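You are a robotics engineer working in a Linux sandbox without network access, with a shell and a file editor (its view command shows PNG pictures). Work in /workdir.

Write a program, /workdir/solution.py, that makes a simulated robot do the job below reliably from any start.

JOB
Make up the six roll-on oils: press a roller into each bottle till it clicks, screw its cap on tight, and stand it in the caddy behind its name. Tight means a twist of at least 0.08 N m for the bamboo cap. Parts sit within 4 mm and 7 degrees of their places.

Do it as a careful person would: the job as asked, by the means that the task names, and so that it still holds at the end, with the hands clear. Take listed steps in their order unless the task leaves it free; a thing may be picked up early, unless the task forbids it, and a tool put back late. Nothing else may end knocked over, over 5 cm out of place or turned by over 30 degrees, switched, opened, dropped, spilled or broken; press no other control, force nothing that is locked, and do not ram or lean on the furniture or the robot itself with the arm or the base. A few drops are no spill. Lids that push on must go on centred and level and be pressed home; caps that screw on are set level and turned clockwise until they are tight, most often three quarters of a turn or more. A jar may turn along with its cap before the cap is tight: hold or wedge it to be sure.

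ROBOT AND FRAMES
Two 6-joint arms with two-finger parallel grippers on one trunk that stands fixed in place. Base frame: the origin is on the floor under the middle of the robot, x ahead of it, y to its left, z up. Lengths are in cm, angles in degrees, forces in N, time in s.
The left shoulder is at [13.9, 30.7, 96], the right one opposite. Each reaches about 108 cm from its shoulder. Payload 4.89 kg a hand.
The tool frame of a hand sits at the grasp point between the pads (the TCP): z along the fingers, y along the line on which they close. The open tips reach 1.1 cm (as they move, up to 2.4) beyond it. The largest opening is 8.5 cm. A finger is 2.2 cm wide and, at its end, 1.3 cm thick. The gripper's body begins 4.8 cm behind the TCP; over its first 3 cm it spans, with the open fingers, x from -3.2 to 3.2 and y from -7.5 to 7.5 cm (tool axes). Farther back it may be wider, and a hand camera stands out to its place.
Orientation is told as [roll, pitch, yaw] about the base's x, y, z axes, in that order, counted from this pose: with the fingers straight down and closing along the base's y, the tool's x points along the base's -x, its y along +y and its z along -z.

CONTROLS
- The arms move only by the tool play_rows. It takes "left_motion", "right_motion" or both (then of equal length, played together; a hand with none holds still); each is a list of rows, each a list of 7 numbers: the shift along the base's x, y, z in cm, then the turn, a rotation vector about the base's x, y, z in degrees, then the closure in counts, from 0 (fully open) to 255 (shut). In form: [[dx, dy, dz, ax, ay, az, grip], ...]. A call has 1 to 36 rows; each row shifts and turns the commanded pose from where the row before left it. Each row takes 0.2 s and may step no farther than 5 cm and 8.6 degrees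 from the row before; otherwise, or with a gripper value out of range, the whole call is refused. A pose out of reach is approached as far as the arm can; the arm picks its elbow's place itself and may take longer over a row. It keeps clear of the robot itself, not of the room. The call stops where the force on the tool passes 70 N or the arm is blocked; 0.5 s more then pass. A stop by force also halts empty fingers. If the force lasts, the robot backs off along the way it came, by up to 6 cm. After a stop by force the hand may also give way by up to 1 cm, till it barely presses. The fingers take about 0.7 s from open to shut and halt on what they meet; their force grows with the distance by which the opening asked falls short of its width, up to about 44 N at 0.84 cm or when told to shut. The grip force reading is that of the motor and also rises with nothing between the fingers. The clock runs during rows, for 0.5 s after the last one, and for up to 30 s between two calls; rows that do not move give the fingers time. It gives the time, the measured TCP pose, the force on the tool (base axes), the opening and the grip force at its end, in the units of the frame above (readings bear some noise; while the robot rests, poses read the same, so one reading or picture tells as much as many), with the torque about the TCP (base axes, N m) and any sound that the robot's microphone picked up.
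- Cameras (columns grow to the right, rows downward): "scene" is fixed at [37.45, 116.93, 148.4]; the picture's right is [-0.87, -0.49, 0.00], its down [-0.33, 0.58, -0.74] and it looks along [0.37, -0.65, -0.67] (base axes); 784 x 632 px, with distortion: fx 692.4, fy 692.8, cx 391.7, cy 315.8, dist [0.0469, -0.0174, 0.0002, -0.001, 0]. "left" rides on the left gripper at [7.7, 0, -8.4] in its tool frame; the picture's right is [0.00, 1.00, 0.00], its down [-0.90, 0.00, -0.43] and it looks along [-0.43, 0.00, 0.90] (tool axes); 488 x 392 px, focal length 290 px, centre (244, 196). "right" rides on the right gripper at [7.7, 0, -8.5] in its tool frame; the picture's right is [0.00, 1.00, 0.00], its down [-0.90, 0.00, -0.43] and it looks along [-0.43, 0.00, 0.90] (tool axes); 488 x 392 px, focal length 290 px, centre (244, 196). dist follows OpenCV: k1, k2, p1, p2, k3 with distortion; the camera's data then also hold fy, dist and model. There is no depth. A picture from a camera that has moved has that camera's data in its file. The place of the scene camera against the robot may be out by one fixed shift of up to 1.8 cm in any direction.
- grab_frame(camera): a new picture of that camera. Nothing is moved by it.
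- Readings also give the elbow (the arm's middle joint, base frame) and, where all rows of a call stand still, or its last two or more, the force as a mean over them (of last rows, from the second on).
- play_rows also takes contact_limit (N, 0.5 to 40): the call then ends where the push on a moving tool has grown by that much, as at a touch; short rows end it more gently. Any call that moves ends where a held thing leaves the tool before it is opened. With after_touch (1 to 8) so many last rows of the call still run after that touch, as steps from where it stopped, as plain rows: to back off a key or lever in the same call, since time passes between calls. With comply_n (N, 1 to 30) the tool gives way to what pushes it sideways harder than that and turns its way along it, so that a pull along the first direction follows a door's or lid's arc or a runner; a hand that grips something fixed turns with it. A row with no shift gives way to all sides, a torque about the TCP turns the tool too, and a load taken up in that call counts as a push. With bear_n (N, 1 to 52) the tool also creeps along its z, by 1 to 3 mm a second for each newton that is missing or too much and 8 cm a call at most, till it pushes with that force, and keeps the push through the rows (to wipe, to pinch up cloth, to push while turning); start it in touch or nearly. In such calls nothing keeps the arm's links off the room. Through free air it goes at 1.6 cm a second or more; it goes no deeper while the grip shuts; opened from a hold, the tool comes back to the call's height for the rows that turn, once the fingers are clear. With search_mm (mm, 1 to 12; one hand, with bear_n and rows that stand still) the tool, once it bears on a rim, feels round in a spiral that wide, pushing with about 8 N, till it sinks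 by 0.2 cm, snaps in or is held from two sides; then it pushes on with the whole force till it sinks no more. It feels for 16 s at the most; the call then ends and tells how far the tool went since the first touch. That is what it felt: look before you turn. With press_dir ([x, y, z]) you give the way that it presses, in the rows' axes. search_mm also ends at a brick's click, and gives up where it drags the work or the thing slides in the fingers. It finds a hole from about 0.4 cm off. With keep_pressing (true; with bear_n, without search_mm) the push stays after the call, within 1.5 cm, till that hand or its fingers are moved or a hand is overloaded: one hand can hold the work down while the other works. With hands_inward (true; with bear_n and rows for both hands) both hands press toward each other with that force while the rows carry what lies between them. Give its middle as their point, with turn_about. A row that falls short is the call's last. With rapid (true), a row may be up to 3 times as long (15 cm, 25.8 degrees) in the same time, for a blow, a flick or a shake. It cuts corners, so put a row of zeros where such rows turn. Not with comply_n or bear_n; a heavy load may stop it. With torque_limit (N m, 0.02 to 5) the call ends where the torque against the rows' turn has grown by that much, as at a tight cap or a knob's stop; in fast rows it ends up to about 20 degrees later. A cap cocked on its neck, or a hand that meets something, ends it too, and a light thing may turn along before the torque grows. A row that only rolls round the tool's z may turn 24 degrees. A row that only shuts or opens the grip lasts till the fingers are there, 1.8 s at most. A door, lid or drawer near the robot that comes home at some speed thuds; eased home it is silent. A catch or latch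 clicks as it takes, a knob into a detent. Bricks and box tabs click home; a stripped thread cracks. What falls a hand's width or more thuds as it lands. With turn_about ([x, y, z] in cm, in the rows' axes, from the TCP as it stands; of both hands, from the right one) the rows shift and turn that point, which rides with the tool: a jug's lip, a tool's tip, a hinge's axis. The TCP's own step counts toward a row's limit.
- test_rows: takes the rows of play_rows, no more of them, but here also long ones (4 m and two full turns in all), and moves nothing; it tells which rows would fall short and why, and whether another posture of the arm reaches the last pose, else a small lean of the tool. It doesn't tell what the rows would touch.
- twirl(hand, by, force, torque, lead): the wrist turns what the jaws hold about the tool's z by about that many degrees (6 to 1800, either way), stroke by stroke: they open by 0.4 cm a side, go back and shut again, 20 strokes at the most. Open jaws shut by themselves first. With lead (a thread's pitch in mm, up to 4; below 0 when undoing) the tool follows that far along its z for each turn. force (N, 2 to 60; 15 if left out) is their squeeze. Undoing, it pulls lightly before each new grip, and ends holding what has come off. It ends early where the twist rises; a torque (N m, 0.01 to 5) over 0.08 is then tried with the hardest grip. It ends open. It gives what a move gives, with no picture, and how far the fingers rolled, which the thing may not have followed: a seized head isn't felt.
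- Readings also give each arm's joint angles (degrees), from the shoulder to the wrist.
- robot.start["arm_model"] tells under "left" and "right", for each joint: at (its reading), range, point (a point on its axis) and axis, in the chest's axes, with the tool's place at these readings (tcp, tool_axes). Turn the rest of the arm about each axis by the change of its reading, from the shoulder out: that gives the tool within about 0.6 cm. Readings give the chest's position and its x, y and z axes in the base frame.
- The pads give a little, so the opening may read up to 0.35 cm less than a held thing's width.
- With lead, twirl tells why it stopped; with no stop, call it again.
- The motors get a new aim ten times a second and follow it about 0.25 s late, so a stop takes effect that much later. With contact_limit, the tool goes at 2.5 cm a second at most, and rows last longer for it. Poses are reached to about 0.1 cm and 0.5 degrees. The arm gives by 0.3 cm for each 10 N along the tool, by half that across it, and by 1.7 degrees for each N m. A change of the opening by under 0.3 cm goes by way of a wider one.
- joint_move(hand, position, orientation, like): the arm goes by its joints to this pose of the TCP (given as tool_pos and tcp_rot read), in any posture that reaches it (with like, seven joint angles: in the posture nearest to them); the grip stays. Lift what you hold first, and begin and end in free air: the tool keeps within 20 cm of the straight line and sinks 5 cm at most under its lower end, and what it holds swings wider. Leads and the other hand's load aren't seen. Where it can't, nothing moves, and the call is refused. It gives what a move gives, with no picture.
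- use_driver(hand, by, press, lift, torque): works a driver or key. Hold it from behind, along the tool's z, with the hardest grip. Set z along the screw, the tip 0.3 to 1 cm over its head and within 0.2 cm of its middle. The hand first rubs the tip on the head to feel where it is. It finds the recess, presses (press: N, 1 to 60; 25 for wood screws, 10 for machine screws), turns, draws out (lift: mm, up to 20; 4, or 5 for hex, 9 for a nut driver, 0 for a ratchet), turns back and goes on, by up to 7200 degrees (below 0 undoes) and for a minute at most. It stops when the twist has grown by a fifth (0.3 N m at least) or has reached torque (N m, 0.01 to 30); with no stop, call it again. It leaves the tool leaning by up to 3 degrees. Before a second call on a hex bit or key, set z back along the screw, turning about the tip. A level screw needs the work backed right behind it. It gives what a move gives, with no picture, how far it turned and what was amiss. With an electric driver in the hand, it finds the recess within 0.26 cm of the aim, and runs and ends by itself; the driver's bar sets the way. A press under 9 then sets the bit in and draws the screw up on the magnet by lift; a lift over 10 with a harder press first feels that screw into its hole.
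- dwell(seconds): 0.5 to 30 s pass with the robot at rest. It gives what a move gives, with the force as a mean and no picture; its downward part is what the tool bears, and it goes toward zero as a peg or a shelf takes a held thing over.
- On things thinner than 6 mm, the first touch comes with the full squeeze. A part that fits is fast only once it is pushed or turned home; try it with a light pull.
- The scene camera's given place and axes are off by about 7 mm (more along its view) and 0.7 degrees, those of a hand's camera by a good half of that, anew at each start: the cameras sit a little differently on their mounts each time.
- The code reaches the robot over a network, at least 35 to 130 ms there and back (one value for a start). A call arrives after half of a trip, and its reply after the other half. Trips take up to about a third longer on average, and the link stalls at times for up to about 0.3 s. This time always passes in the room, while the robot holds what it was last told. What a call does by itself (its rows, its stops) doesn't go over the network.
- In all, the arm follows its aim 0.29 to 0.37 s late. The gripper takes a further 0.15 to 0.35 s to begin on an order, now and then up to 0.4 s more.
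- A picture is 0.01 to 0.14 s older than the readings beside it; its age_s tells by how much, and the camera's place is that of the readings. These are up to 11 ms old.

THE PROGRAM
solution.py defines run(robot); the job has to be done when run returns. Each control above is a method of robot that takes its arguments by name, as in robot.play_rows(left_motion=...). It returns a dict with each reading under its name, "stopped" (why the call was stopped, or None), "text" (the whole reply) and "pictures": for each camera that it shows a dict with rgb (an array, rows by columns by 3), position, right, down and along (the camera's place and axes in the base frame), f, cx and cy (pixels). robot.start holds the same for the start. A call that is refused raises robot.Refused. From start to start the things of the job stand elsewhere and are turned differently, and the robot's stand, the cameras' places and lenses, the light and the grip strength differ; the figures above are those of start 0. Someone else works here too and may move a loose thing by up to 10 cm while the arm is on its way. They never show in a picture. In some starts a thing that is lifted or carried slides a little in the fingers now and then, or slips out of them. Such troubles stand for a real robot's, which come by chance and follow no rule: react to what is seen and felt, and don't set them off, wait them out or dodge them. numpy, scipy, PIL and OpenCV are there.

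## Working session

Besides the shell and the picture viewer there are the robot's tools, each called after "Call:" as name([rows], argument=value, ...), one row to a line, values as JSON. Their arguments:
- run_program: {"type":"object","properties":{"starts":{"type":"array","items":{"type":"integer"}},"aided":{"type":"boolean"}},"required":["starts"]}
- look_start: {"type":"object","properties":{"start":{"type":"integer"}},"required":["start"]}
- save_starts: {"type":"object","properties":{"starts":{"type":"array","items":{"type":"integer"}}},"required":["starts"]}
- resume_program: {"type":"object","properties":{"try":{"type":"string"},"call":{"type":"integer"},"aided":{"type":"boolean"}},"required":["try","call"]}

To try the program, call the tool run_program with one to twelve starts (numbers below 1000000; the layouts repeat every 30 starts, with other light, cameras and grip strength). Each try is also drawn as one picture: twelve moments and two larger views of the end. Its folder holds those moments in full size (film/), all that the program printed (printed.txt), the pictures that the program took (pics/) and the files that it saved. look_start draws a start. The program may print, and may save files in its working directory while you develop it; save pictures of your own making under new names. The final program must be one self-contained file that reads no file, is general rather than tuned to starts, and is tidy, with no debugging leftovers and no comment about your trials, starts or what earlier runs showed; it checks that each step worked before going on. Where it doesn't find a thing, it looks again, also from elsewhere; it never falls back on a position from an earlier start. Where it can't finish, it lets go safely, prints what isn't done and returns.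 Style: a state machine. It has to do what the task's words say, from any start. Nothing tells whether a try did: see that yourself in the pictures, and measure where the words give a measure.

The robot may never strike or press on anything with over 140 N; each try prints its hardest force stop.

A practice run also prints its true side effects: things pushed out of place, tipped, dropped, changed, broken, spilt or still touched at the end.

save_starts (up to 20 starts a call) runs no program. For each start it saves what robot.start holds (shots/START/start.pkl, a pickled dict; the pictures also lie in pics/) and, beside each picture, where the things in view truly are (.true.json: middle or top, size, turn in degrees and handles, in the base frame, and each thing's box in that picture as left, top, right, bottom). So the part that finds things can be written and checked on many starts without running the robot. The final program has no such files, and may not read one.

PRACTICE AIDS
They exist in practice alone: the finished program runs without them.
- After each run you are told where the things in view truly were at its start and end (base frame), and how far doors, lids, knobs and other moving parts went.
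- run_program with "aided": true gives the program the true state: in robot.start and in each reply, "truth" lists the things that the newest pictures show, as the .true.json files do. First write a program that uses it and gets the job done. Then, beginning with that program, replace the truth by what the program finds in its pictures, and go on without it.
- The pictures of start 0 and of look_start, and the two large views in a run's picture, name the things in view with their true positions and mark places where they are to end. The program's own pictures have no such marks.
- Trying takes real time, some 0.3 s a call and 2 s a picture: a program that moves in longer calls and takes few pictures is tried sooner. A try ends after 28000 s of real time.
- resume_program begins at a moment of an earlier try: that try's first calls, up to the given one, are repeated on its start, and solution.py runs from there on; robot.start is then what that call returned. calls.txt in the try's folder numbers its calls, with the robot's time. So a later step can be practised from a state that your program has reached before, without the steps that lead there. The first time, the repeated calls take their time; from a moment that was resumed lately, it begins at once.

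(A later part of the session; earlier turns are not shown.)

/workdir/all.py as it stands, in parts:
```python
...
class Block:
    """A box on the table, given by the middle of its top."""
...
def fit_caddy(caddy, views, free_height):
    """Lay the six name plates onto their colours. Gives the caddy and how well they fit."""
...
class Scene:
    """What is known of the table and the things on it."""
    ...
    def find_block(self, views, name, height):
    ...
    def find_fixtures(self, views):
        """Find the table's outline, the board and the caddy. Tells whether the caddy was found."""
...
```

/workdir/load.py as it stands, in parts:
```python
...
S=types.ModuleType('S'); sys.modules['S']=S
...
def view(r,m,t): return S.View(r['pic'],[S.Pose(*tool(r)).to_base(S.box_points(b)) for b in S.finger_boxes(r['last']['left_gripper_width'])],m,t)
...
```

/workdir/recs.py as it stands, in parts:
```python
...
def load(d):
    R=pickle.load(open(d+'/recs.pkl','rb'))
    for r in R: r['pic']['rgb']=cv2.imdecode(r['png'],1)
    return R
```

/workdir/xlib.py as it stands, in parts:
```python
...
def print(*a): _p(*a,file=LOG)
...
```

```bash
cd /workdir && cat src/b_vision.py
```

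```text
# ------------------------------------------------------------------------------------------ vision

# Mean and spread of red over green, green over blue and lightness: log ratios, counted from the table's.
COLOURS = {
    "table": ((0.0, 0.0, -0.1), (0.04, 0.04, 0.3)),
    "white": ((0.115, 0.115, -0.1), (0.05, 0.05, 0.45)),
    "wood": ((0.3, 0.56, -0.4), (0.07, 0.13, 0.6)),
    "walnut": ((0.48, 0.38, -0.9), (0.08, 0.08, 0.35)),
    "glass": ((0.23, 0.07, -1.5), (0.3, 0.18, 0.55)),
    "red": ((1.2, 0.18, -0.6), (0.25, 0.15, 0.5)),
    "orange": ((0.7, 1.0, -0.4), (0.14, 0.35, 0.6)),
    "yellow": ((0.3, 1.45, -0.4), (0.1, 0.33, 0.6)),
    "green": ((-0.5, 0.72, -0.6), (0.2, 0.2, 0.6)),
    "blue": ((-0.35, -0.55, -0.6), (0.16, 0.18, 0.6)),
    "purple": ((0.52, -0.62, -0.4), (0.18, 0.18, 0.6)),
}

# How well an outline must fit to be believed, and how well an upright one must for no other pose to be tried.
FAIR_FIT = {"roller": 0.45, "cap": 0.4, "bottle": 0.35, "oil": 0.35, "caddy": 0.4}
SURE_FIT = {"roller": 0.76, "cap": 0.68, "bottle": 0.52, "oil": 0.55}


def camera_pose(picture, mount):
    """Place and axes of the hand camera, set right by the error of its mount."""
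    u, _, v = np.linalg.svd(np.array([picture["right"], picture["down"], picture["along"]]).T)
    axes = u @ v
    return picture["position"] + axes @ mount[:3], axes @ Rotation.from_rotvec(mount[3:], degrees=True).as_matrix()


def camera_rays(picture, pixels):
    flat = (pixels + 0.5 - [picture["cx"], picture["cy"]]) / picture["f"]
    return np.concatenate([flat, np.ones_like(flat[..., :1])], -1)


def calibrate(pictures):
    """The mount error that makes matched features agree, and the places of these features."""
    sift, features = cv2.SIFT_create(contrastThreshold=0.02), []
    for picture in pictures:
        grey = cv2.cvtColor(picture["rgb"], cv2.COLOR_RGB2GRAY)
        clear = np.full(grey.shape, 255, np.uint8)
        clear[235:, :160] = clear[235:, 328:] = clear[370:] = 0
        keys, descriptors = sift.detectAndCompute(grey, clear)
        if len(keys) > 1:
            features.append((picture, camera_rays(picture, np.array([key.pt for key in keys]) - 0.25), descriptors))
    pairs = [(i, j, features[i][1][best.queryIdx], features[j][1][best.trainIdx])
             for i, j in combinations(range(len(features)), 2)
             for best, second in cv2.BFMatcher().knnMatch(features[i][2], features[j][2], k=2)
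             if best.distance < 0.75 * second.distance]
    first, second, ray_a, ray_b = map(np.array, zip(*pairs))

    def triangulate(mount):
        eyes, axes = map(np.array, zip(*[camera_pose(feature[0], mount) for feature in features]))
        a, b = np.einsum("nij,nj->ni", axes[first], ray_a), np.einsum("nij,nj->ni", axes[second], ray_b)
        base = eyes[second] - eyes[first]
        line_a = np.einsum("nij,ni->nj", axes[first], np.cross(base, b))
        line_b = np.einsum("nij,ni->nj", axes[second], np.cross(base, a))
        miss = (line_a * ray_a).sum(1) / np.sqrt((line_a ** 2 + line_b ** 2)[:, :2].sum(1)) * pictures[0]["f"]
        normal = np.cross(a, b)
        depth = (np.cross(base, b) * normal).sum(1) / ((normal ** 2).sum(1) + 1e-12)
        return miss, depth, eyes[first] + depth[:, None] * a

    mount = np.zeros(6)
    miss, depth, _ = triangulate(mount)
    sound = (np.abs(miss) < 12) & (depth > 8) & (depth < 150)
    for scale in (3.0, 1.0, 0.4):
        mount = least_squares(lambda m: np.r_[triangulate(m)[0][sound], m / 2], mount,
                              loss="cauchy", f_scale=scale).x
    miss, _, points = triangulate(mount)
    return mount, points[sound & (np.abs(miss) < 1)]


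def in_work_area(points):
    x, y = points[..., 0], points[..., 1]
    return (x > WORK_AREA[0]) & (x < WORK_AREA[1]) & (y > WORK_AREA[2]) & (y < WORK_AREA[3])


class View:
    """A picture of the hand camera as one map for each colour; NaN where the given shapes hide the scene."""

    def __init__(self, picture, shapes, mount, table):
        self.eye, self.axes = camera_pose(picture, mount)
        self.focal, self.centre = picture["f"], np.array([picture["cx"], picture["cy"]]) - 0.5
        height, width = picture["rgb"].shape[:2]
        hidden = np.zeros((height, width), np.uint8)
        for shape in shapes:
            cv2.fillConvexPoly(hidden, cv2.convexHull(self.project(shape).astype(np.int32)), 1)
        hidden = cv2.dilate(hidden, np.ones((7, 7))) > 0
        rays = camera_rays(picture, np.stack(np.meshgrid(np.arange(width), np.arange(height)), -1)) @ self.axes.T
        ground = self.eye + rays * (table - self.eye[2]) / np.minimum(rays[..., 2:], -1e-3)
        tint = self.tint(picture["rgb"], in_work_area(ground) & ~hidden)
        cost = np.array([(((tint - mean) / spread) ** 2 + 2 * np.log(spread)).sum(-1)
                         for mean, spread in np.float32(list(COLOURS.values()))])
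        cost[0, picture["rgb"].min(-1) > 245] = np.inf  # glare is never the table
        share = np.exp((cost.min(0) - cost) / 2)
        share /= share.sum(0)
        maps = dict(zip(COLOURS, share))
        wood = cv2.dilate(maps["wood"], cv2.getStructuringElement(cv2.MORPH_CROSS, (3, 3)))
        maps["cap"] = np.maximum(wood, ndimage.binary_erosion(ndimage.binary_fill_holes(wood > 0.5)))
        maps["roller"] = maps["white"]
        maps["bottle"] = maps["oil"] = 1 - maps["table"]
        maps["dark"] = sum(maps[name] for name in OILS + ("glass", "walnut"))
        self.maps = {name: np.where(hidden, np.nan, values) for name, values in maps.items()}

    @staticmethod
    def tint(rgb, area):
        """The colour of each pixel against that of the table nearby, which is the bluest large surface."""
        red, green, blue = np.log(cv2.GaussianBlur(rgb.astype(np.float32), (0, 0), 0.7) + 6).transpose(2, 0, 1)
        values = np.dstack([red - green, green - blue, (red + green + blue) / 3])
        sample = values[area if area.any() else ~area]
        sample = sample[sample[:, 2] > np.median(sample[:, 2]) - 0.5]
        warmth = sample[:, 0] + sample[:, 1]
        table = np.median(sample[np.abs(warmth - np.percentile(warmth, 25)) < 0.1], 0)
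        for limit, reach in ((0.1, 5), (0.06, 2)):
            tint = values - table
            bare = area & (np.abs(tint[..., :2]).max(-1) < limit) & (tint[..., 2] > -0.5)
            sums = np.dstack([values, np.ones_like(red)]) * bare[..., None]
            sums = cv2.resize(sums, None, fx=0.125, fy=0.125, interpolation=cv2.INTER_AREA)
            sums = cv2.resize(cv2.GaussianBlur(sums, (0, 0), reach), red.shape[::-1])
            table = (sums[..., :3] + 0.01 * table) / (sums[..., 3:] + 0.01)
        return values - table

    def project(self, points):
        local = (points - self.eye) @ self.axes
        return local[..., :2] / np.maximum(local[..., 2:], 0.1) * self.focal + self.centre

    def sample(self, name, points):
        pixels = np.moveaxis(self.project(points)[..., ::-1], -1, 0)
        return ndimage.map_coordinates(self.maps[name], pixels, order=1, cval=np.nan)

    def sees(self, part):
        return np.isfinite(self.sample("table", part.surface())).mean() > 0.9

    def outline(self, pieces, name, blur):
        """How well the outline of these pieces follows the edge of a colour, from -1 to 1."""
        shapes = [self.project(piece) for piece in pieces]
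        sigma = blur * self.focal / np.linalg.norm(pieces[0][0] - self.eye)
        every = np.vstack(shapes)
        low = np.maximum(every.min(0) - 2.5 * sigma, 0).astype(int)
        high = np.maximum(every.max(0) + 2.5 * sigma + 2, 0).astype(int)
        patch = self.maps[name][low[1]:high[1], low[0]:high[0]]
        if not patch.size:
            return 0.0
        mask = np.zeros((2 * patch.shape[0], 2 * patch.shape[1]), np.uint8)
        for shape in shapes:
            corners = np.round((shape - low + 0.25) * 32).astype(np.int32)
            cv2.fillConvexPoly(mask, cv2.convexHull(corners), 255, cv2.LINE_8, 4)
        mask = cv2.resize(mask, patch.shape[::-1], interpolation=cv2.INTER_AREA).astype(np.float32)
        weight = mask - cv2.GaussianBlur(mask, (0, 0), sigma)
        return np.nansum(weight * (patch - 0.5)) / (np.abs(weight).sum() / 2 + 1)


def average(values, axis=None, least=1):
    """The mean of the values that aren't NaN; zero where there are too few."""
    count = np.isfinite(values).sum(axis)
    return np.nansum(values, axis) / np.maximum(count, 1) * (count >= least)


def vote(views, name, points, least=2):
    """The share of the views that show a colour at each point."""
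    return average(np.array([view.sample(name, points) for view in views]), 0, least)


def is_absent(part, views):
    """Whether the views show the bare table where the part should hide it."""
    core = part.rings([(LENGTH[part.kind] * share, 0.3) for share in (0.35, 0.5, 0.65)], 6)
    return average(np.array([view.sample("table", core) for view in views]), least=12) > 0.4


def shows_cap(oil, views):
    return vote(views, "cap", oil.rings([(LENGTH["oil"] - 1.2, 0.4)], 6), 1).mean() > 0.5


def outline_score(part, views, blur):
    pieces = part.pieces()
    outlines = [(pieces, part.kind)] + [(pieces[1:], "cap")] * (part.kind == "oil")
    return np.mean([view.outline(*outline, blur) for view in views for outline in outlines])


def fit_part(part, views, steps, levels, blur=0.25):
    """Shift and turn a part (steps in x, y, z, bearing and tilt) till its outline fits the views best."""
    def posed(pose):
        return replace(part, middle=pose[:3], axis=turn(Z, pose[3]) @ turn(Y, pose[4]) @ Z)

    start = [*part.middle, bearing(part.axis), part.tilt]
    pose, fit = climb(lambda pose: outline_score(posed(pose), views, blur), start, steps, levels)
    return posed(pose), fit


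def best_fit(fits):
    return max(fits, key=lambda fit: fit[1])


def label_colour(part, views):
    """The colour of a bottle's label, or "" where none shows."""
    heights = np.linspace(2.2, 4.8, 4)
    points = part.rings([(height, RADIUS[part.kind]) for height in heights])
    normals = (points - np.repeat(part.at(heights), len(points) // len(heights), 0)) / RADIUS[part.kind]
    facing = np.array([np.maximum(normals @ unit(view.eye - part.middle), 0) ** 2 for view in views])
    shares = {colour: np.array([view.sample(colour, points) for view in views]) for colour in OILS}
    colour = max(OILS, key=lambda name: np.nansum(shares[name] * facing))
    return colour if np.nansum(shares[colour] * facing) > 0.15 * facing[np.isfinite(shares[colour])].sum() else ""


def wooden_end_up(part, views):
    """A cap looks the same either way round but for its end faces, of which the top alone is wooden."""
    evidence = 0.0
    for view, (height, sign) in product(views, ((0, -1), (LENGTH[part.kind], 1))):
        facing = sign * part.axis @ unit(view.eye - part.at(height))
        if facing > 0.2:
            evidence += sign * facing * average(view.sample("wood", part.rings([(height, 0.4)], 8)) - 0.5)
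    return part if evidence >= 0 else replace(part, axis=-part.axis)


def fit_caddy(caddy, views, free_height):
    """Lay the six name plates onto their colours. Gives the caddy and how well they fit."""
    half_long, half_wide = np.array(NAME_SIZE) / 2
    ends, sides = lattice((-1, 1), np.linspace(-0.6, 0.6, 4)), lattice(np.linspace(-1.9, 1.9, 5), (-1, 1))
    offsets = np.linspace(-0.88, 0.88, 18)
    along, across = np.array([np.vstack([ends * [half_long + offset, 1], sides * [1, half_wide + offset]])
                              for offset in offsets]).T

    def posed(pose):
        return replace(caddy, top=pose[:3], yaw=pose[3])

    def borders(pose):
        plates = {colour: posed(pose).place(slot(colour) + along, NAME_ROW + across) for colour in OILS}
        return np.array([view.sample(colour, points) for view in views for colour, points in plates.items()])

    pose, fit = np.r_[caddy.top, caddy.yaw], 0.0
    for blur in (1.5, 0.35):
        weights = -np.sign(offsets) * np.exp(-(offsets / blur) ** 2) * np.minimum(np.abs(offsets), 0.3)
        weights /= weights[weights > 0].sum()
        seen = np.isfinite(borders(pose).sum(-1))
        pose, fit = climb(lambda p: average(borders(p)[seen] @ weights, least=30), pose,
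                          np.array([0.3, 0.3, 0.15 * free_height, 1.2]) * blur, 4)
    return posed(pose), fit


class Scene:
    """What is known of the table and the things on it."""
    CELL = 0.25

    def __init__(self):
        spans = np.arange(*WORK_AREA[:2], self.CELL), np.arange(*WORK_AREA[2:], self.CELL)
        self.grid = lattice(*spans, [0.0]).reshape(len(spans[0]), len(spans[1]), 3)
        self.table, self.edge = USUAL_TABLE_HEIGHT, WORK_AREA[0]
        self.inland = np.zeros(self.grid.shape[:2])  # how far each cell is from the table's edge
        self.card = np.zeros((0, 3))
        self.caddy = self.board = None
        self.gauged = False  # whether the table's height is known by touch
        self.parts = []  # the loose ones
        self.work = None  # the bottle in the vise
        self.stowed = []  # the colours of the oils in the caddy

    def find_table(self, features):
        """The level that holds most features is the caddy's top, with its lettering."""
        heights = features[in_work_area(features), 2]
        level = max(heights, key=lambda height: (np.abs(heights - height) < 0.3).sum())
        self.table = np.median(heights[np.abs(heights - level) < 0.5]) - CADDY_SIZE[2]

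    def find_card(self, features):
        """The face of the instruction card is the plane that holds most of the high features."""
        high = features[(features[:, 2] > self.table + 4) & (features[:, 1] > WORK_AREA[2])]
        if len(high) < 20:
            return
        terms = np.c_[high[:, 1:], np.ones(len(high))]
        triples = np.random.default_rng(0).integers(len(high), size=(200, 3))
        planes = [np.linalg.lstsq(terms[triple], high[triple, 0], rcond=None)[0] for triple in triples]
        on = max((np.abs(terms @ plane - high[:, 0]) < 0.6 for plane in planes), key=np.sum)
        plane = np.linalg.lstsq(terms[on], high[on, 0], rcond=None)[0]
        left, right = np.percentile(high[on, 1], [1, 99])
        face = lattice(np.arange(left - 5, right + 5), np.arange(self.table, self.table + 34))
        self.card = np.c_[face @ plane[:2] + plane[2], face]

    def shift_up(self, rise):
        self.table, self.card = self.table + rise, self.card + Z * rise
        for block in filter(None, (self.caddy, self.board)):
            block.top = block.top + Z * rise
        self.parts = [replace(part, middle=part.middle + Z * rise, floor=part.floor + rise) for part in self.parts]

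    def plane(self, height):
        return self.grid + Z * (self.table + height)

    def cell(self, point):
        index = np.round((point[:2] - self.grid[0, 0, :2]) / self.CELL).astype(int)
        return tuple(np.clip(index, 0, np.array(self.grid.shape[:2]) - 1))

    def largest_patch(self, votes, smooth):
        """The cells of the largest connected patch of high votes."""
        labels, count = ndimage.label(ndimage.gaussian_filter(votes, smooth / self.CELL) > 0.5)
        return labels == 1 + np.argmax(np.bincount(labels.ravel())[1:]) if count else labels > 0

    def find_block(self, views, name, height):
        votes = vote(views, name, self.plane(height), 1)
        points = self.grid[self.largest_patch(ndimage.grey_opening(votes, 15), 0.3)][:, :2]
        if len(points) * self.CELL ** 2 < 40:
            return None
        (x, y), (length, width), yaw = cv2.minAreaRect(points.astype(np.float32))
        if width > length:
            length, width, yaw = width, length, yaw + 90
        return Block(np.array([x, y, self.table + height]), yaw, (length, width, height))

    def find_fixtures(self, views):
        """Find the table's outline, the board and the caddy. Tells whether the caddy was found."""
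        bare = self.largest_patch(vote(views, "table", self.plane(0), 1), 0.3)
        top = np.zeros(bare.shape, np.uint8)
        cv2.fillConvexPoly(top, cv2.convexHull(np.argwhere(bare)[:, ::-1].astype(np.int32)), 1)
        self.inland = ndimage.distance_transform_edt(np.pad(top, 1))[1:-1, 1:-1] * self.CELL
        self.board = self.find_block(views, "wood", BOARD_HEIGHT)
        block = self.find_block(views, "dark", CADDY_SIZE[2])
        if block is None:
            return False
        guesses = [Block(block.place(along, across), block.yaw + flip, CADDY_SIZE) for flip, along, across
                   in product((0, 180), np.arange(-3, 3.1), np.arange(-2, 2.1, 0.5))]
        plate = lattice(np.linspace(-2.2, 2.2, 5), (-0.8, 0.8)).T
        guess = max(guesses, key=lambda caddy: sum(
            vote(views, colour, caddy.place(slot(colour) + plate[0], NAME_ROW + plate[1]), 1).sum()
            for colour in OILS))
        caddy, fit = fit_caddy(guess, views, not self.gauged)
        if fit < FAIR_FIT["caddy"]:
            return False
        self.caddy, self.table = caddy, caddy.top[2] - CADDY_SIZE[2]
        self.edge = self.grid[top > 0][:, 0].min()
        return True

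    def in_hole(self, colour):
        """An oil as it is to stand in the caddy."""
        oil = standing("oil", self.caddy.place(slot(colour), HOLE_ROW) - Z * HOLE_DEPTH, colour)
        return replace(oil, floor=self.caddy.top[2])

    def things(self):
        return self.parts + [self.in_hole(colour) for colour in self.stowed] + [self.work] * bool(self.work)

    def obstacles(self, parts):
        """Points on the fixtures and on these parts."""
        return np.vstack([self.card] + [thing.surface() for thing in (self.caddy, self.board, *parts) if thing])

    def ground(self, point):
        """The height of what a part at this place would rest on."""
        for block in (self.caddy, self.board):
            if block is not None and block.covers(point):
                return block.top[2]
        return self.table

    def peaks(self, views, kind, area):
        """The places where the views agree on the colour of a kind of part, the best first."""
        name, height, smooth = {"roller": ("roller", 1.0, 0.3), "cap": ("cap", 1.5, 0.6)}.get(kind, ("dark", 2.0, 0.6))
        points = self.plane(height)
        for block in filter(None, (self.caddy, self.board)):
            if kind == "roller":
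                points[block.covers(points), 2] += block.size[2] - 0.4
            elif kind == "cap" or block is self.caddy:
                area = area & ~block.covers(points, 0.3)
        votes = np.zeros(area.shape)
        votes[area] = vote(views, name, points[area]) - vote(views, "table", points[area])
        votes = ndimage.gaussian_filter(np.maximum(votes, 0), smooth / self.CELL)
        tops = (votes == ndimage.maximum_filter(votes, 7)) & (votes > 0.25)
        return points[tops][np.argsort(-votes[tops])]

    def fit_standing(self, kind, point, views):
        ground = self.ground(point)
        feet = [ground]
        if kind == "roller" and self.board and self.board.covers(point):
            feet.append(self.table + BOARD_HOLE_FLOOR)
        guesses = [replace(standing(kind, np.r_[point[:2], foot]), floor=ground) for foot in feet]
        rough, _ = best_fit(fit_part(part, views, (0.4, 0.4, 0, 0, 0), 2, 0.4) for part in guesses)
        return fit_part(rough, views, (0.1, 0.1, 0, 0, 0), 3)

    def fit_fallen(self, kind, point, views):
        """A part may lie on its side or lean on something; a roller may also rest on its ball and its rim."""
        ground = self.ground(point)
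        rests = [(90, RADIUS[kind])] + [(135, 0.9)] * (kind == "roller")
        shifts = np.linspace(-0.25, 0.25, 5) * LENGTH[kind]
        guesses = [Part(kind, np.r_[point[:2], ground + height] + heading(yaw) * shift,
                        turn(Z, yaw) @ turn(Y, tilt) @ Z, floor=ground)
                   for (tilt, height), yaw, shift in product(rests, range(0, 360, 15), shifts)]
        guesses.sort(key=lambda part: -outline_score(part, views[:2], 0.4))
        guesses = guesses[:4] + [replace(part, axis=part.axis * [-1, -1, 1]) for part in guesses[:2]]
        rough, _ = best_fit(fit_part(part, views, (0.3, 0.3, 0, 8, 0), 2) for part in guesses)
        lying, lying_fit = fit_part(rough, views, (0.1, 0.1, 0, 4, 0), 3)
        leaning, leaning_fit = fit_part(lying, views, (0.2, 0.2, 0.2, 4, 6), 3)
        return best_fit([(lying, lying_fit - 0.03), (leaning, leaning_fit - 0.13)])

    def best_views(self, part, views):
        """Up to four near views of a part; those with a known thing in the way are taken only to make up two."""
        views = sorted((view for view in views if view.sees(part)), key=lambda view: apart(view.eye, part.middle))
        offsets = self.obstacles(self.things()) - part.middle
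        free = []
        for view in views:
            sight = unit(view.eye - part.middle)
            ahead = offsets[offsets @ sight > 1.5]
            if np.linalg.norm(np.cross(ahead, sight), axis=1).min(initial=9) > RADIUS[part.kind]:
                free.append(view)
        return free[:4] if len(free) > 1 else (free + [view for view in views if view not in free])[:2]

    def identify(self, kinds, point, views):
        """The part of one of these kinds that the views show near a point, if they show one."""
        views = self.best_views(standing(kinds[0], np.r_[point[:2], self.ground(point)]), views)
        if len(views) < 2:
            return None
        part, fit = best_fit(self.fit_standing(kind, point, views) for kind in kinds)
        if part.kind == "roller" and fit < FAIR_FIT["roller"] - 0.1:
            return None
        if fit < SURE_FIT[part.kind]:
            part, fit = best_fit([(part, fit)] + [self.fit_fallen(kind, point, views) for kind in kinds])
        if fit < FAIR_FIT[part.kind] or is_absent(part, views):
            return None
        if part.kind == "cap":
            return wooden_end_up(part, views)
        if part.kind == "roller":
            return part
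        part.colour = label_colour(part, views)
        return part if part.colour else None

    def detect(self, views, area, any_capped):
        """Add the loose parts that the views show in an area to the known ones."""
        for kinds in (("bottle", "oil") if any_capped else ("bottle",), ("cap",), ("roller",)):
            for point in self.peaks(views, kinds[0], area & (self.inland > 1.2)):
                things = self.things()
                if any(thing.distance(point) < RADIUS[thing.kind] + 0.4 for thing in things):
                    continue
                part = self.identify(kinds, point, views)
                if part and not any(thing.overlaps(part) or thing.colour == part.colour != "" for thing in things):
                    self.parts.append(part)
```

```bash
cd /workdir && cat src/c_plan.py src/d_hands.py src/z_dev.py; cat an4.py; cat sh.sh
```

```text
# ---------------------------------------------------------------------------------------- planning

ARM_BASE = np.array([6.0, 42.0, 96.0])
WRIST_LENGTH, WRIST_LINK, WRIST_OFFSET, WRIST_RADIUS = 24.2, 10.0, 13.3, 7.0
EASY_STRETCH, MAX_STRETCH, MAX_ROLL = 79.5, 81.0, 150.0
CAMERA_PLACE, CAMERA_AXIS = np.array([7.7, 0.0, -8.4]), np.array([-0.43, 0.0, 0.9])
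WIDE_OPEN = 8.5

# For each part: the height at which the pads take it, and how far beyond that their tips go.
HOLD = {"roller": (1.3, 0.22), "cap": (2.2, 0.9), "bottle": (5.0, 0.6), "oil": (5.2, 0.6)}
# How much wider than a part the fingers open around it.
WIDE_PLAY, CLOSE_PLAY = 1.3, 0.8
YAWS = range(-180, 180, 15)
# The leans at which the hand can work at the table's level; above zero its camera is on the low side.
LEANS = range(-55, 36, 5)
TRAVEL_HEIGHT, TRAVEL_MARGIN, EDGE_MARGIN = 8.6, 1.5, 12.0


def attitude(yaw, lean):
    """The axes of a hand whose fingers close level and point down, or by the lean toward the yaw."""
    return turn(Z, yaw) @ turn(Y, -lean) @ DOWN


def upright_lean(axis):
    """The lean at which an axis that is given in the tool frame points up."""
    return np.degrees(np.arctan2(-axis[0], -axis[2]))


def arm_bearing(wrist):
    """Where the left arm points when its wrist is at this place. At this yaw the hand isn't rolled."""
    return bearing(wrist - ARM_BASE) + np.degrees(np.arcsin(WRIST_OFFSET / apart(wrist, ARM_BASE)))


def arm_posture(pose):
    """The left arm's stretch, the roll of its hand and the places of its three wrist joints."""
    back, _, forward = pose.axes.T
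    wrist = pose.position - WRIST_LENGTH * forward
    side = heading(arm_bearing(wrist) + 90)
    link = unit(np.cross(forward, side))
    joints = wrist + np.array([0 * link, -WRIST_LINK * link, WRIST_OFFSET * side - WRIST_LINK * link])
    roll = np.degrees(np.arctan2(-back @ np.cross(link, forward), -back @ link))
    return np.linalg.norm(joints[2] - ARM_BASE), roll, joints


def unwound_angles(pose):
    """Roll, pitch and yaw, with the yaw counted so that the way between two of them passes no joint limit."""
    roll, pitch, yaw = pose.angles
    straight = arm_bearing(pose.position - WRIST_LENGTH * pose.axes[:, 2])
    return np.array([roll, pitch, straight + wrap(yaw - straight)])


def lowest(pose, boxes):
    """The height of the lowest corner of boxes in the tool frame."""
    return pose.position[2] + (boxes * pose.axes[2]).min(1).sum(1).min()


def cap_on(bottle, seat):
    return standing("cap", bottle.at(seat))


def grasp_pose(part, yaw, lean):
    axes, width = attitude(yaw, lean), 2 * RADIUS[part.kind]
    height, depth = HOLD[part.kind]
    pose = Pose(part.at(height) + (depth - tip_reach(width)) * axes[:, 2], axes)
    return pose.shifted(Z * max(0.0, part.floor + 0.15 - lowest(pose, hand_boxes(width)[:2])))


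def resting_pose(load, spot, yaw, tilt):
    """The pose in which a held part stands (tilt 0) or lies on a spot."""
    axes = attitude(yaw, wrap(upright_lean(load.axis) + tilt))
    middle = spot + Z * (RADIUS[load.kind] if tilt else LENGTH[load.kind] / 2)
    return Pose(middle - axes @ load.middle, axes)


def resting_tilts(axis):
    """The tilts at which a part can be set down, upright first, when its axis lies so in the tool frame."""
    return [tilt for tilt in (0, 90, -90, 135, -135) if LEANS[0] - 2 < wrap(upright_lean(axis) + tilt) < LEANS[-1] + 2]


def best_of(options):
    """Of pairs of a merit and a choice, the choice with the highest merit; None if all are impossible."""
    merit, choice = max(options, key=lambda option: option[0], default=(-np.inf, None))
    return choice if merit > -np.inf else None


@dataclass
class Grasp:
    pose: Pose
    opening: float
    lean: float


class Room:
    """The space above a level, with points on all that rises into it."""

    def __init__(self, level, points):
        self.level, self.points = level, points[points[:, 2] > level + 0.05]
        self.tree = KDTree(self.points)

    def gap(self, pose, boxes, enough=3.0):
        """The distance from boxes in the tool frame to the nearest obstacle, if it is less than enough."""
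        local = pose.to_tool(self.points)
        local = local[((local > boxes[:, 0].min(0) - enough) & (local < boxes[:, 1].max(0) + enough)).all(1)]
        outside = np.maximum(np.maximum(boxes[:, None, 0] - local, local - boxes[:, None, 1]), 0)
        return np.sqrt((outside ** 2).sum(-1).min(initial=enough ** 2))

    def clearance(self, pose, boxes):
        """How far the left hand and wrist keep from everything; the pads alone may come down to the level."""
        joints = arm_posture(pose)[2]
        wrist = min(self.tree.query(joints)[0].min(), joints[:, 2].min() - self.level) - WRIST_RADIUS
        return min(self.gap(pose, boxes), wrist, lowest(pose, boxes[2:]) - self.level)

    def merit(self, pose, opening):
        """How good a pose is to work in: within reach, clear of things, upright and little rolled."""
        stretch, roll, _ = arm_posture(pose)
        stretch = max(stretch, arm_posture(pose.shifted(Z * TRAVEL_HEIGHT))[0], EASY_STRETCH)
        if stretch > MAX_STRETCH or abs(roll) > MAX_ROLL:
            return -np.inf
        clearance = self.clearance(pose, hand_boxes(opening))
        lean = np.degrees(np.arccos(min(1.0, -pose.axes[2, 2])))
        strain = lean / 25 + abs(roll) / 500 + (stretch - EASY_STRETCH) / 3
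        return min(clearance, 1.5) - strain if clearance > 0.2 else -np.inf

    def grasps(self, part, yaws, leans):
        for yaw, lean in product(yaws, leans):
            pose = grasp_pose(part, yaw, lean)
            tilts = resting_tilts(part.axis @ pose.axes)
            for play, penalty in ((WIDE_PLAY, 0.0), (CLOSE_PLAY, 0.7)):
                grasp = Grasp(pose, 2 * RADIUS[part.kind] + play, lean)
                yield self.merit(pose, grasp.opening) - penalty - abs(tilts[0]) / 10, grasp

    def grasp(self, part):
        """The best way to take a part, such that a fallen one can be set down upright or nearer to it."""
        if not part.upright:
            return best_of(self.grasps(part, (bearing(part.axis), bearing(-part.axis)), LEANS))
        plumb = best_of(self.grasps(part, YAWS, (0,)))
        if plumb and arm_posture(plumb.pose.shifted(Z * TRAVEL_HEIGHT))[0] < MAX_STRETCH - 0.5:
            return plumb
        return best_of(self.grasps(part, YAWS, range(-30, 36, 5)))

    def placing(self, load, spots, tilt=0, yaws=YAWS):
        """The best pose to set a held part on one of these spots; a lying one with its top toward the arm."""
        def option(spot, yaw):
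            pose = resting_pose(load, spot, yaw, tilt)
            outward = pose.axes @ load.axis @ unit((spot - ARM_BASE) * [1, 1, 0])
            return self.merit(pose, 2 * RADIUS[load.kind] + CLOSE_PLAY) - outward, pose

        return best_of(option(spot, yaw) for spot, yaw in product(spots, yaws))

    def above(self, pose, boxes, height=TRAVEL_HEIGHT):
        """The lowest pose, this one or above it, in which the boxes are that high and clear of everything."""
        pose = pose.shifted(Z * max(0.0, self.level + height - lowest(pose, boxes)))
        for _ in range(25):
            if self.clearance(pose, boxes) > TRAVEL_MARGIN - 0.01:
                break
            pose = pose.shifted(Z)
        return pose

    def route(self, start, goal, boxes, least_x):
        """Poses that lead up from the start and over all obstacles to a place above the goal.

        Between its ends the route keeps beyond least_x, so that a load isn't carried along the table's edge.
        """
        length = apart(start.position, goal.position)
        first, last = unwound_angles(start), unwound_angles(goal)
        poses = []
        for share in np.linspace(0, 1, int(max(length / 3.2, np.linalg.norm(last - first) / 8)) + 2):
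            position = start.position + share * (goal.position - start.position)
            position[0] = max(position[0], min(least_x, start.position[0] + 1.5 * share * length,
                                               goal.position[0] + 1.5 * (1 - share) * length))
            axes = Rotation.from_euler("xyz", first + share * (last - first), degrees=True).as_matrix() @ DOWN
            height = min(TRAVEL_HEIGHT, apart(position, start.position))
            poses.append(self.above(Pose(position, axes), boxes, height))
        heights = np.array([pose.position[2] for pose in poses])
        arch = ndimage.maximum_filter1d(heights, 3)
        arch = np.minimum(np.maximum.accumulate(arch), np.maximum.accumulate(arch[::-1])[::-1])
        return [pose.shifted(Z * rise) for pose, rise in zip(poses, arch - heights)] + poses[-1:]

    def viewpoint(self, target, yaw, distance, boxes):
        """A pose that aims the hand camera at a target, leaning outward as far as the arm's reach needs."""
        for lean in range(0, 46, 5):
            axes = turn(heading(bearing(target - ARM_BASE) + 90), -lean) @ attitude(yaw, 0)
            pose = self.above(Pose(target - axes @ (CAMERA_PLACE + distance * CAMERA_AXIS), axes), boxes)
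            if arm_posture(pose)[0] < EASY_STRETCH:
                break
        return pose


# ------------------------------------------------------------------------------------------- hands

STILL = np.zeros(6)


class Mishap(Exception):
    """A step didn't go as it should."""


class Hand:
    """Moves one hand and keeps its latest readings."""

    def __init__(self, robot, side):
        self.robot, self.side, self.reading = robot, side, robot.start
        self.closure = 0
        self.load = None  # the part that it carries, in the tool frame
        self.clicked = False

    def read(self, name):
        return self.reading[f"{self.side}_{name}"]

    @property
    def pose(self):
        axes = Rotation.from_euler("xyz", self.read("tcp_rot"), degrees=True).as_matrix() @ DOWN
        return Pose(np.array(self.read("tool_pos")), axes)

    @property
    def opening(self):
        return self.read("gripper_width")

    def boxes(self):
        """The space that the hand takes with its load, or at any opening if it has none."""
        if self.load is None:
            return np.vstack([hand_boxes(WIDE_OPEN), [((-1.5, -5.9, -4.8), (1.5, 5.9, 2.5))]])
        points = self.load.surface()
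        return np.vstack([hand_boxes(self.opening), [(points.min(0), points.max(0))]])

    def surface(self):
        return self.pose.to_base(np.vstack([box_points(box, 1.3) for box in hand_boxes(self.opening)]))

    def play(self, rows, **options):
        """Play rows of shift and turn. Tells whether a limit among the options ended them."""
        for first in range(0, len(rows), 36):
            motion = [[*map(float, row), self.closure] for row in rows[first:first + 36]]
            self.reading = self.robot.play_rows(**{f"{self.side}_motion": motion}, **options)
            self.clicked |= any("heard" in line and "snap" in line for line in self.reading["text"].splitlines())
            stop = self.reading["stopped"]
            if self.load and self.opening < 1.4 * RADIUS[self.load.kind]:
                kind, self.load = self.load.kind, None
                raise Mishap(f"the {kind} is no longer in the fingers")
            if stop and (not options or "passed its limit" in stop or "left the tool" in stop):
                raise Mishap(stop)
            if stop:
                return True
        return False

    def follow(self, poses, step=4.5, **options):
        """Go straight from pose to pose, in rows of that length at most, and come to rest."""
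        rows, last = [], self.pose
        for pose in poses:
            change = last.change_to(pose)
            count = int(max(np.linalg.norm(change[:3]) / step, np.linalg.norm(change[3:]) / 8.4)) + 1
            rows += [change / count] * count
            last = pose
        return self.play(rows + [STILL] * 2, **options)

    def settle(self, goal):
        """Bring the foot of the load, or else the pads, to their place at a pose that the hand is nearly in."""
        point = self.load.at(0) if self.load else 1.5 * Z
        for _ in range(3):
            miss = goal.to_base(point) - self.pose.to_base(point)
            if np.linalg.norm(miss) > 2:
                raise Mishap(f"the {self.side} hand didn't get to its place")
            if (np.abs(miss) < [0.06, 0.06, 0.09]).all():
                return
            self.play([np.r_[0.8 * miss, 0, 0, 0], STILL])

    def approach(self, goal):
        """Go straight to a pose, ready to stop at a touch, and settle there."""
        if self.follow([goal], 0.5, contact_limit=4):
            if np.linalg.norm(self.pose.position - goal.position) > 0.5:
                raise Mishap(f"the {self.side} hand met something on its way")
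            goal = goal.shifted(Z * (self.pose.position[2] + 0.1 - goal.position[2]))
        self.settle(goal)

    def feel_down(self, goal, start, force=3):
        """Sink slowly from that high above a pose till the load bears. Gives the height above the pose."""
        raised = goal.shifted(Z * start)
        if self.pose.position[2] < raised.position[2]:
            self.follow([self.pose.shifted(Z * (raised.position[2] - self.pose.position[2])), raised])
        self.approach(raised)
        self.follow([self.pose.shifted(-Z * (start + 1))], 0.15, contact_limit=force)
        return self.pose.position[2] - goal.position[2]

    def feel_round(self, width, force):
        """Bear down on a rim and spiral out to that width, in mm, till the load finds its way in."""
        self.play([STILL] * 4, bear_n=force, search_mm=width, press_dir=[0, 0, -1])

    def insert(self, goals, start, seated, width):
        """Try the load at each of these poses in turn. Tells whether it got within that height of one."""
        for goal in goals:
            if self.feel_down(goal, start) > seated:
                self.feel_round(width, 5)
            if self.pose.position[2] - goal.position[2] < seated:
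                return True
        return False

    def spin(self, degrees, **options):
        """Roll an upright hand, clockwise below zero. Tells whether a limit ended it."""
        count = int(abs(degrees) / 22) + 1
        return self.play([np.r_[0, 0, 0, 0, 0, degrees / count]] * count, **options)

    def set_jaws(self, opening):
        closure = int(np.clip(round(255 * (1 - opening / WIDE_OPEN)), 0, 255))
        if closure != self.closure:
            self.closure = closure
            self.play([STILL])

    def squeeze(self, kind, opening=0.0):
        self.set_jaws(opening)
        if not -0.4 < self.opening - 2 * RADIUS[kind] < 0.25:
            raise Mishap(f"the {self.side} fingers didn't close on a {kind}")

    def take_up(self, part):
        """Note that a part rides with the hand from now on. The pads have centred it between them."""
        pose, flat = self.pose, [1, 0, 1]
        self.load = Part(part.kind, pose.to_tool(part.middle) * flat, unit(part.axis @ pose.axes * flat), part.colour)

    def let_go(self):
        """Open the fingers a little. Gives the part as it is left."""
        load, pose, self.load = self.load, self.pose, None
        self.set_jaws(2 * RADIUS[load.kind] + CLOSE_PLAY)
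        return replace(load, middle=pose.to_base(load.middle), axis=pose.axes @ load.axis)

    def photograph(self):
        """A picture of the hand's camera, and the shapes of what the hand itself hides in it."""
        shapes = [box_points(box) for box in finger_boxes(self.opening)] + (self.load.pieces() if self.load else [])
        picture = self.robot.grab_frame(camera=self.side)["pictures"][self.side]
        return picture, [self.pose.to_base(shape) for shape in shapes]


class Vise(Hand):
    """The right hand. It reaches in level from beyond the table's edge and holds a bottle low on its body."""
    BEARING, OPENING, INSET, BACK = 30.0, 4.6, 4.5, 10.0
    AXES = attitude(BEARING, 82) @ turn(Z, 180)
    CROSS_YAWS = (BEARING - 90, BEARING + 90)  # at these the left hand closes across the vise's own closing
    SPAN = np.arange(12.0, 36.1)  # the stretch of the edge that it can serve, in y
    POSTURE = [37.6, 60.1, 0.0, 70.7, 30.7, -82.7, -1.3]

    def __init__(self, robot):
        super().__init__(robot, "right")
        self.engaged = False

    def grip_pose(self, spot, back=0.0):
        return Pose(spot + 3.2 * Z - (1.2 + back) * self.AXES[:, 2], self.AXES)

    def unfold(self):
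        """Turn the hand level in the free air in front of the table."""
        self.follow([Pose(np.array([48.0, 5.0, 100.0]), DOWN)])
        ready = Pose(np.array([50.0, 12.0, 88.0]), self.AXES)
        self.reading = self.robot.joint_move(hand=self.side, position=ready.position.tolist(),
                                             orientation=ready.angles.tolist(), like=self.POSTURE)
        self.settle(ready)

    def stand_by(self, spot):
        self.set_jaws(self.OPENING)
        self.follow([self.grip_pose(spot, self.BACK)])

    def clamp(self, bottle):
        """Close on a standing bottle. Gives it as it stands then, centred between the pads."""
        self.engaged = True
        self.approach(self.grip_pose(bottle.at(0)))
        self.squeeze(bottle.kind)
        pose = self.pose
        across = unit(pose.axes[:, 1] * [1, 1, 0])
        return replace(bottle, middle=bottle.middle + across * ((pose.to_base(1.2 * Z) - bottle.middle) @ across))

    def release(self):
        if self.engaged:
            self.set_jaws(self.OPENING)
            self.follow([self.pose.shifted(-self.BACK * self.AXES[:, 2])], 2.0)
            self.engaged = False




# ======== development harness
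import pickle, time, traceback
np.set_printoptions(precision=2, suppress=True, linewidth=200)
_LOG = open('log.txt', 'w', buffering=1)
def NOTE(*a): print(*[round(float(x), 3) if isinstance(x, (float, np.floating)) else x for x in a], file=_LOG)
class Proxy:
    def __init__(s, r):
        s.r, s.start, s.Refused, s.last, s.n, s.truth, s.recs, s.state = r, r.start, r.Refused, r.start, 0, r.start.get('truth') or [], [], ''
    def note(s, name, h, kw, r):
        s.n += 1; s.last = r
        extra = [l[:140] for l in r['text'].split('\n') if not l.startswith(('left_', 'right_', 'chest', 'clock', 'left joints', 'right joints', 'truth'))]
        NOTE(f"  #{s.n} t{r['clock']}", h[0], name, r[h + '_tool_pos'], r[h + '_tcp_rot'], 'F', r[h + '_ft_force'], 'Tz', r[h + '_wrist_torque'][2], 'w', r[h + '_gripper_width'], r[h + '_gripper_force'], kw or '', extra or '')
        return r
    def play_rows(s, **kw):
        h = 'left' if 'left_motion' in kw else 'right'
        return s.note(f"{len(kw[h + '_motion'])}r", h, {k: v for k, v in kw.items() if 'motion' not in k}, s.r.play_rows(**kw))
    def __getattr__(s, name): return lambda **kw: s.note(name, kw.get('hand', 'left'), '', getattr(s.r, name)(**kw))
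    def grab_frame(s, camera):
        r = s.r.grab_frame(camera=camera); s.n += 1; p = r['pictures'][camera]; s.truth = r.get('truth') or []
        s.recs.append(dict(tag=s.state, n=s.n, pic={k: v for k, v in p.items() if k != 'rgb'}, png=cv2.imencode('.png', p['rgb'])[1], last={k: v for k, v in s.last.items() if k not in ('pictures', 'truth', 'text')}, truth=s.truth))
        return r
    def near(s, part):
        c = [t for t in s.truth if {'oil': 'bottle'}.get(part.kind, part.kind) in t['name']]
        if not c: return None
        t = min(c, key=lambda t: np.linalg.norm(part.middle - t['centre']))
        return t['name'][:6], 'err', part.middle - t['centre'], 'tilt', t['tilt']
def _wrap(name):
    f = getattr(Job, name)
    def g(job):
        r = job.hand.robot; r.state = name; t0 = time.process_time()
        if name != 'choose': NOTE('==', name, f'call {r.n}', job.scene.work and job.scene.work.colour, job.target and (job.target.kind, job.target.colour, job.target.middle))
        try: out = f(job)
        except Exception as e:
            NOTE('!! MISHAP', name, repr(e))
            if not isinstance(e, Mishap): NOTE(traceback.format_exc())
            raise
        sc = job.scene
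        if name == 'survey':
            NOTE('SCENE', [sum(p.kind == k for p in sc.parts) for k in SHAPES], 'table', sc.table, 'edge', sc.edge, 'mount', job.mount, sc.caddy, 'stowed', sc.stowed, 'fallen', [p for p in sc.parts if not p.upright], 'cpu', time.process_time() - t0)
        if name == 'inspect': NOTE('FOUND', job.target and (job.target.kind, job.target.colour, job.target.middle, round(job.target.tilt), r.near(job.target)), 'cpu', time.process_time() - t0)
        if name == 'gauge': NOTE('TABLE', sc.table, job.mount)
        if name == 'clamp': NOTE('WORK', job.scene.work.middle)
        if name in ('survey', 'inspect'): r.recs[-1]['job'] = pickle.dumps(dict(mount=job.mount, table=sc.table, caddy=sc.caddy and vars(sc.caddy), parts=[vars(p) for p in sc.parts]))
        return out
    setattr(Job, name, g)
for _s in State:
    if _s is not State.END: _wrap(_s.name.lower())
_feel = Hand.feel_down
def _feel2(s, goal, start, force=3):
    h = _feel(s, goal, start, force); NOTE('FEEL', s.load and s.load.kind, h, 'xy', (s.pose.position - goal.position)[:2], 'lean', round(upright_lean(goal.axes[2])), 'click', s.clicked); return h
Hand.feel_down = _feel2
_run = run
def run(robot):
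    p = Proxy(robot); t0 = time.time()
    try: _run(p)
    finally:
        pickle.dump(p.recs, open('recs.pkl', 'wb')); NOTE('REAL', time.time() - t0, 'cpu', time.process_time())
from load import *
import pickle
R=recs.load('runs/014_start12')
idx=[i for i,r in enumerate(R) if 'job' in r and r['tag']=='survey']
i=idx[3]; j=pickle.loads(R[i]['job']); rs=R[i-13:i+1]
sc=S.Scene(); sc.table=j['table']; sc.gauged=True; sc.stowed=['red','purple','yellow','blue','green']
V=[view(r,j['mount'],j['table']) for r in rs]
print(sc.find_fixtures(V), sc.board, sc.caddy, sc.inland.max())
for k in ('bottle','cap','roller'): print(k, sc.peaks(V,k,sc.inland>1.2))
sc.detect(V,True,False); print(sc.parts)
cv2.imwrite('v/a.png',np.vstack([np.hstack([cv2.resize(r['pic']['rgb'],None,fx=.6,fy=.6) for r in rs[k:k+5]]) for k in (0,5)]+[np.hstack([cv2.resize(classes(v),None,fx=.6,fy=.6) for v in V[k:k+5]]) for k in (0,5)])[...,::-1])
#!/bin/bash
sed -E 's/stopped in row/sir/; s/the force on the tool changed by as much as was asked.*/FORCE/; s/; the commanded pose is now the measured one//; s/array//g; s/np.float64//g' | cut -c1-${1:-200}
```

```bash
cd /workdir && cat load.py recs.py && cat > an4.py <<'E'
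from load import *
import pickle
R=recs.load('runs/014_start12')
idx=[i for i,r in enumerate(R) if 'job' in r and r['tag']=='survey']
print(idx)
for i in idx:
    j=pickle.loads(R[i]['job']); rs=R[i-13:i+1]
    sc=S.Scene(); sc.table=j['table']; sc.gauged=True
    V=[view(r,j['mount'],j['table']) for r in rs]
    b=sc.find_block(V,'dark',3.2)
    print(i, sc.find_fixtures(V), b, '\n   known', j['caddy'], S.fit_caddy(S.Block(**j['caddy']),V,0))
E
python an4.py
```

```text
import numpy as np, recs, glob, os, pickle, time, mont, cv2
np.set_printoptions(precision=2,suppress=True,linewidth=170)
import types,sys
S=types.ModuleType('S'); sys.modules['S']=S
exec(compile(''.join(open(f).read() for f in sorted(glob.glob('src/[a-y]_*.py'))),'all.py','exec'),S.__dict__)
open('all.py','w').write(''.join(open(f).read() for f in sorted(glob.glob('src/[a-y]_*.py'))))
def tool(r):
    L=r['last']; return np.array(L['left_tool_pos']),S.Rotation.from_euler('xyz',L['left_tcp_rot'],degrees=True).as_matrix()@S.DOWN
def view(r,m,t): return S.View(r['pic'],[S.Pose(*tool(r)).to_base(S.box_points(b)) for b in S.finger_boxes(r['last']['left_gripper_width'])],m,t)
def getcal(d):
    R=recs.load(d); f=d+'/cal2.pkl'
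    if not os.path.exists(f): pickle.dump(S.calibrate([r['pic'] for r in R[:10]]),open(f,'wb'))
    return R,*pickle.load(open(f,'rb'))
DIRS=sorted(glob.glob('runs/00[79]_*'),key=lambda d:int(d.split('start')[1]))
PAL=np.array([(90,110,130),(255,255,255),(200,160,90),(90,50,20),(20,20,20),(255,0,0),(255,128,0),(255,255,0),(0,200,0),(0,0,255),(160,0,200)])
def classes(v):
    m=np.stack([v.maps[k] for k in S.COLOURS],-1); im=np.nan_to_num(m)@PAL; im[np.isnan(m[...,0])]=(0,90,90); return im.astype(np.uint8)
import pickle,cv2,numpy as np,glob
def load(d):
    R=pickle.load(open(d+'/recs.pkl','rb'))
    for r in R: r['pic']['rgb']=cv2.imdecode(r['png'],1)
    return R
[13, 36, 67, 122, 136, 150]
13 True Block(top=array([90.43, 48.32, 77.53]), yaw=86.76029968261719, size=(34.298866271972656, 8.010762214660645, 3.2)) 
   known {'top': array([90.57, 48.42, 77.53]), 'yaw': np.float64(266.4827996826172), 'size': (35.0, 8.0, 3.2)} (Block(top=array([90.57, 48.42, 77.53]), yaw=np.float64(266.4827996826172), size=(35.0, 8.0, 3.2)), np.float64(0.7388326900694235))
36 True Block(top=array([90.36, 48.31, 77.18]), yaw=87.33700561523438, size=(34.253665924072266, 8.258513450622559, 3.2)) 
   known {'top': array([90.58, 48.42, 77.18]), 'yaw': np.float64(266.50450561523445), 'size': (35.0, 8.0, 3.2)} (Block(top=array([90.58, 48.42, 77.18]), yaw=np.float64(266.50450561523445), size=(35.0, 8.0, 3.2)), np.float64(0.7479804268135769))
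67 True Block(top=array([90.39, 48.38, 77.18]), yaw=87.61405944824219, size=(34.39723587036133, 8.232439994812012, 3.2)) 
   known {'top': array([90.57, 48.41, 77.18]), 'yaw': np.float64(266.4365594482421), 'size': (35.0, 8.0, 3.2)} (Block(top=array([90.57, 48.41, 77.18]), yaw=np.float64(266.4365594482421), size=(35.0, 8.0, 3.2)), np.float64(0.7489853598078086))
122 False Block(top=array([90.78, 55.6 , 77.18]), yaw=84.80557250976562, size=(20.121572494506836, 7.921878337860107, 3.2)) 
   known {'top': array([90.54, 48.42, 77.18]), 'yaw': np.float64(266.6765594482422), 'size': (35.0, 8.0, 3.2)} (Block(top=array([90.57, 48.42, 77.18]), yaw=np.float64(266.3990594482422), size=(35.0, 8.0, 3.2)), np.float64(0.7144502313535334))
136 False Block(top=array([ 57.88, 110.25,  77.18]), yaw=90.0, size=(22.999996185302734, 3.749999523162842, 3.2)) 
   known {'top': array([90.54, 48.42, 77.18]), 'yaw': np.float64(266.6765594482422), 'size': (35.0, 8.0, 3.2)} (Block(top=array([90.57, 48.42, 77.18]), yaw=np.float64(266.5565594482422), size=(35.0, 8.0, 3.2)), np.float64(0.731624634802386))
150 False Block(top=array([90.92, 56.63, 77.18]), yaw=84.80557250976562, size=(18.310855865478516, 7.650270938873291, 3.2)) 
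   known {'top': array([90.54, 48.42, 77.18]), 'yaw': np.float64(266.6765594482422), 'size': (35.0, 8.0, 3.2)} (Block(top=array([90.57, 48.43, 77.18]), yaw=np.float64(266.57155944824217), size=(35.0, 8.0, 3.2)), np.float64(0.7275002812409785))
```

```bash
cd /workdir && ls runs | tr '\n' ' '; echo; grep -H "MISHAP" runs/01[1-4]_*/log.txt | cut -c1-200
```

```text
002_start0 003_start0 004_start0 005_start0 006_start0 007_start1 007_start2 007_start3 007_start4 007_start5 007_start6 008_start0 009_start10 009_start11 009_start12 009_start13 009_start14 009_start15 009_start16 009_start7 009_start8 009_start9 010_start0 010_start1 010_start2 011_start0 011_start1 011_start2 011_start3 011_start4 011_start5 011_start6 011_start7 011_start8 011_start9 012_start1 013_start1 014_start10 014_start11 014_start12 014_start13 014_start14 014_start15 014_start16 014_start17 014_start18 014_start19 014_start6 014_start8 
runs/011_start0/log.txt:!! MISHAP screw_cap Mishap("the cap didn't take its thread")
runs/011_start0/log.txt:!! MISHAP screw_cap Mishap("the cap didn't take its thread")
runs/011_start0/log.txt:!! MISHAP seat_cap Mishap("the cap doesn't go onto the neck")
runs/011_start1/log.txt:!! MISHAP screw_cap Mishap("the cap didn't take its thread")
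runs/011_start2/log.txt:!! MISHAP screw_cap Mishap("the cap didn't take its thread")
runs/011_start3/log.txt:!! MISHAP screw_cap Mishap("the cap didn't take its thread")
runs/011_start3/log.txt:!! MISHAP clamp Mishap('the bottle is no longer in the fingers')
runs/011_start3/log.txt:!! MISHAP screw_cap Mishap("the cap didn't take its thread")
runs/011_start4/log.txt:!! MISHAP stow Mishap("the oil doesn't go into its hole")
runs/011_start4/log.txt:!! MISHAP seat_cap Mishap("the cap doesn't go onto the neck")
runs/011_start4/log.txt:!! MISHAP screw_cap Mishap("the cap didn't take its thread")
runs/011_start4/log.txt:!! MISHAP screw_cap Mishap("the cap didn't take its thread")
runs/011_start5/log.txt:!! MISHAP screw_cap Mishap("the cap didn't take its thread")
runs/011_start5/log.txt:!! MISHAP seat_cap Mishap("the left fingers didn't close on a cap")
runs/011_start5/log.txt:!! MISHAP stow Mishap('the oil is no longer in the fingers')
runs/011_start5/log.txt:!! MISHAP screw_cap Mishap("the cap didn't take its thread")
runs/011_start6/log.txt:!! MISHAP seat_cap Mishap("the left fingers didn't close on a cap")
runs/011_start6/log.txt:!! MISHAP screw_cap Mishap("the cap didn't take its thread")
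runs/011_start6/log.txt:!! MISHAP stow Mishap("the oil doesn't go into its hole")
runs/011_start6/log.txt:!! MISHAP stow Mishap("the oil doesn't go into its hole")
runs/011_start6/log.txt:!! MISHAP stow Mishap('there is no room to set a oil down')
runs/011_start6/log.txt:!! MISHAP stow Mishap('there is no room to set a oil down')
runs/011_start6/log.txt:!! MISHAP screw_cap Mishap("the cap didn't take its thread")
runs/011_start7/log.txt:!! MISHAP stow Mishap("the oil doesn't go into its hole")
runs/011_start7/log.txt:!! MISHAP screw_cap Mishap("the cap didn't take its thread")
runs/011_start7/log.txt:!! MISHAP seat_cap Mishap("the cap doesn't go onto the neck")
runs/011_start7/log.txt:!! MISHAP seat_cap Mishap("the cap doesn't go onto the neck")
runs/011_start7/log.txt:!! MISHAP seat_cap Mishap("the cap doesn't go onto the neck")
runs/011_start7/log.txt:!! MISHAP stow Mishap("the oil doesn't go into its hole")
runs/011_start7/log.txt:!! MISHAP screw_cap Mishap("the cap didn't take its thread")
runs/011_start8/log.txt:!! MISHAP seat_cap Mishap("the cap doesn't go onto the neck")
runs/011_start8/log.txt:!! MISHAP seat_cap Mishap("the cap doesn't go onto the neck")
runs/011_start8/log.txt:!! MISHAP seat_cap Mishap("the cap doesn't go onto the neck")
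runs/011_start8/log.txt:!! MISHAP screw_cap Mishap("the cap didn't take its thread")
runs/011_start8/log.txt:!! MISHAP stow Mishap("the oil doesn't go into its hole")
runs/011_start8/log.txt:!! MISHAP screw_cap Mishap("the cap didn't take its thread")
runs/011_start8/log.txt:!! MISHAP screw_cap Mishap("the cap didn't take its thread")
runs/011_start9/log.txt:!! MISHAP stow Mishap('the oil is no longer in the fingers')
runs/011_start9/log.txt:!! MISHAP screw_cap Mishap("the cap didn't take its thread")
runs/011_start9/log.txt:!! MISHAP screw_cap Mishap("the cap didn't take its thread")
runs/011_start9/log.txt:!! MISHAP screw_cap Mishap("the cap didn't take its thread")
runs/011_start9/log.txt:!! MISHAP screw_cap Mishap("the cap didn't take its thread")
runs/011_start9/log.txt:!! MISHAP seat_cap Mishap("the cap doesn't go onto the neck")
runs/014_start11/log.txt:!! MISHAP seat_cap Mishap("the left fingers didn't close on a cap")
runs/014_start12/log.txt:!! MISHAP seat_cap Mishap("the left fingers didn't close on a cap")
runs/014_start12/log.txt:!! MISHAP stow Mishap('the oil is no longer in the fingers')
runs/014_start12/log.txt:!! MISHAP clamp Mishap('the bottle is no longer in the fingers')
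runs/014_start13/log.txt:!! MISHAP seat_cap Mishap("the left fingers didn't close on a cap")
runs/014_start14/log.txt:!! MISHAP clamp Mishap('the bottle is no longer in the fingers')
runs/014_start15/log.txt:!! MISHAP seat_cap Mishap("the left fingers didn't close on a cap")
runs/014_start19/log.txt:!! MISHAP stow Mishap('the oil is no longer in the fingers')
```

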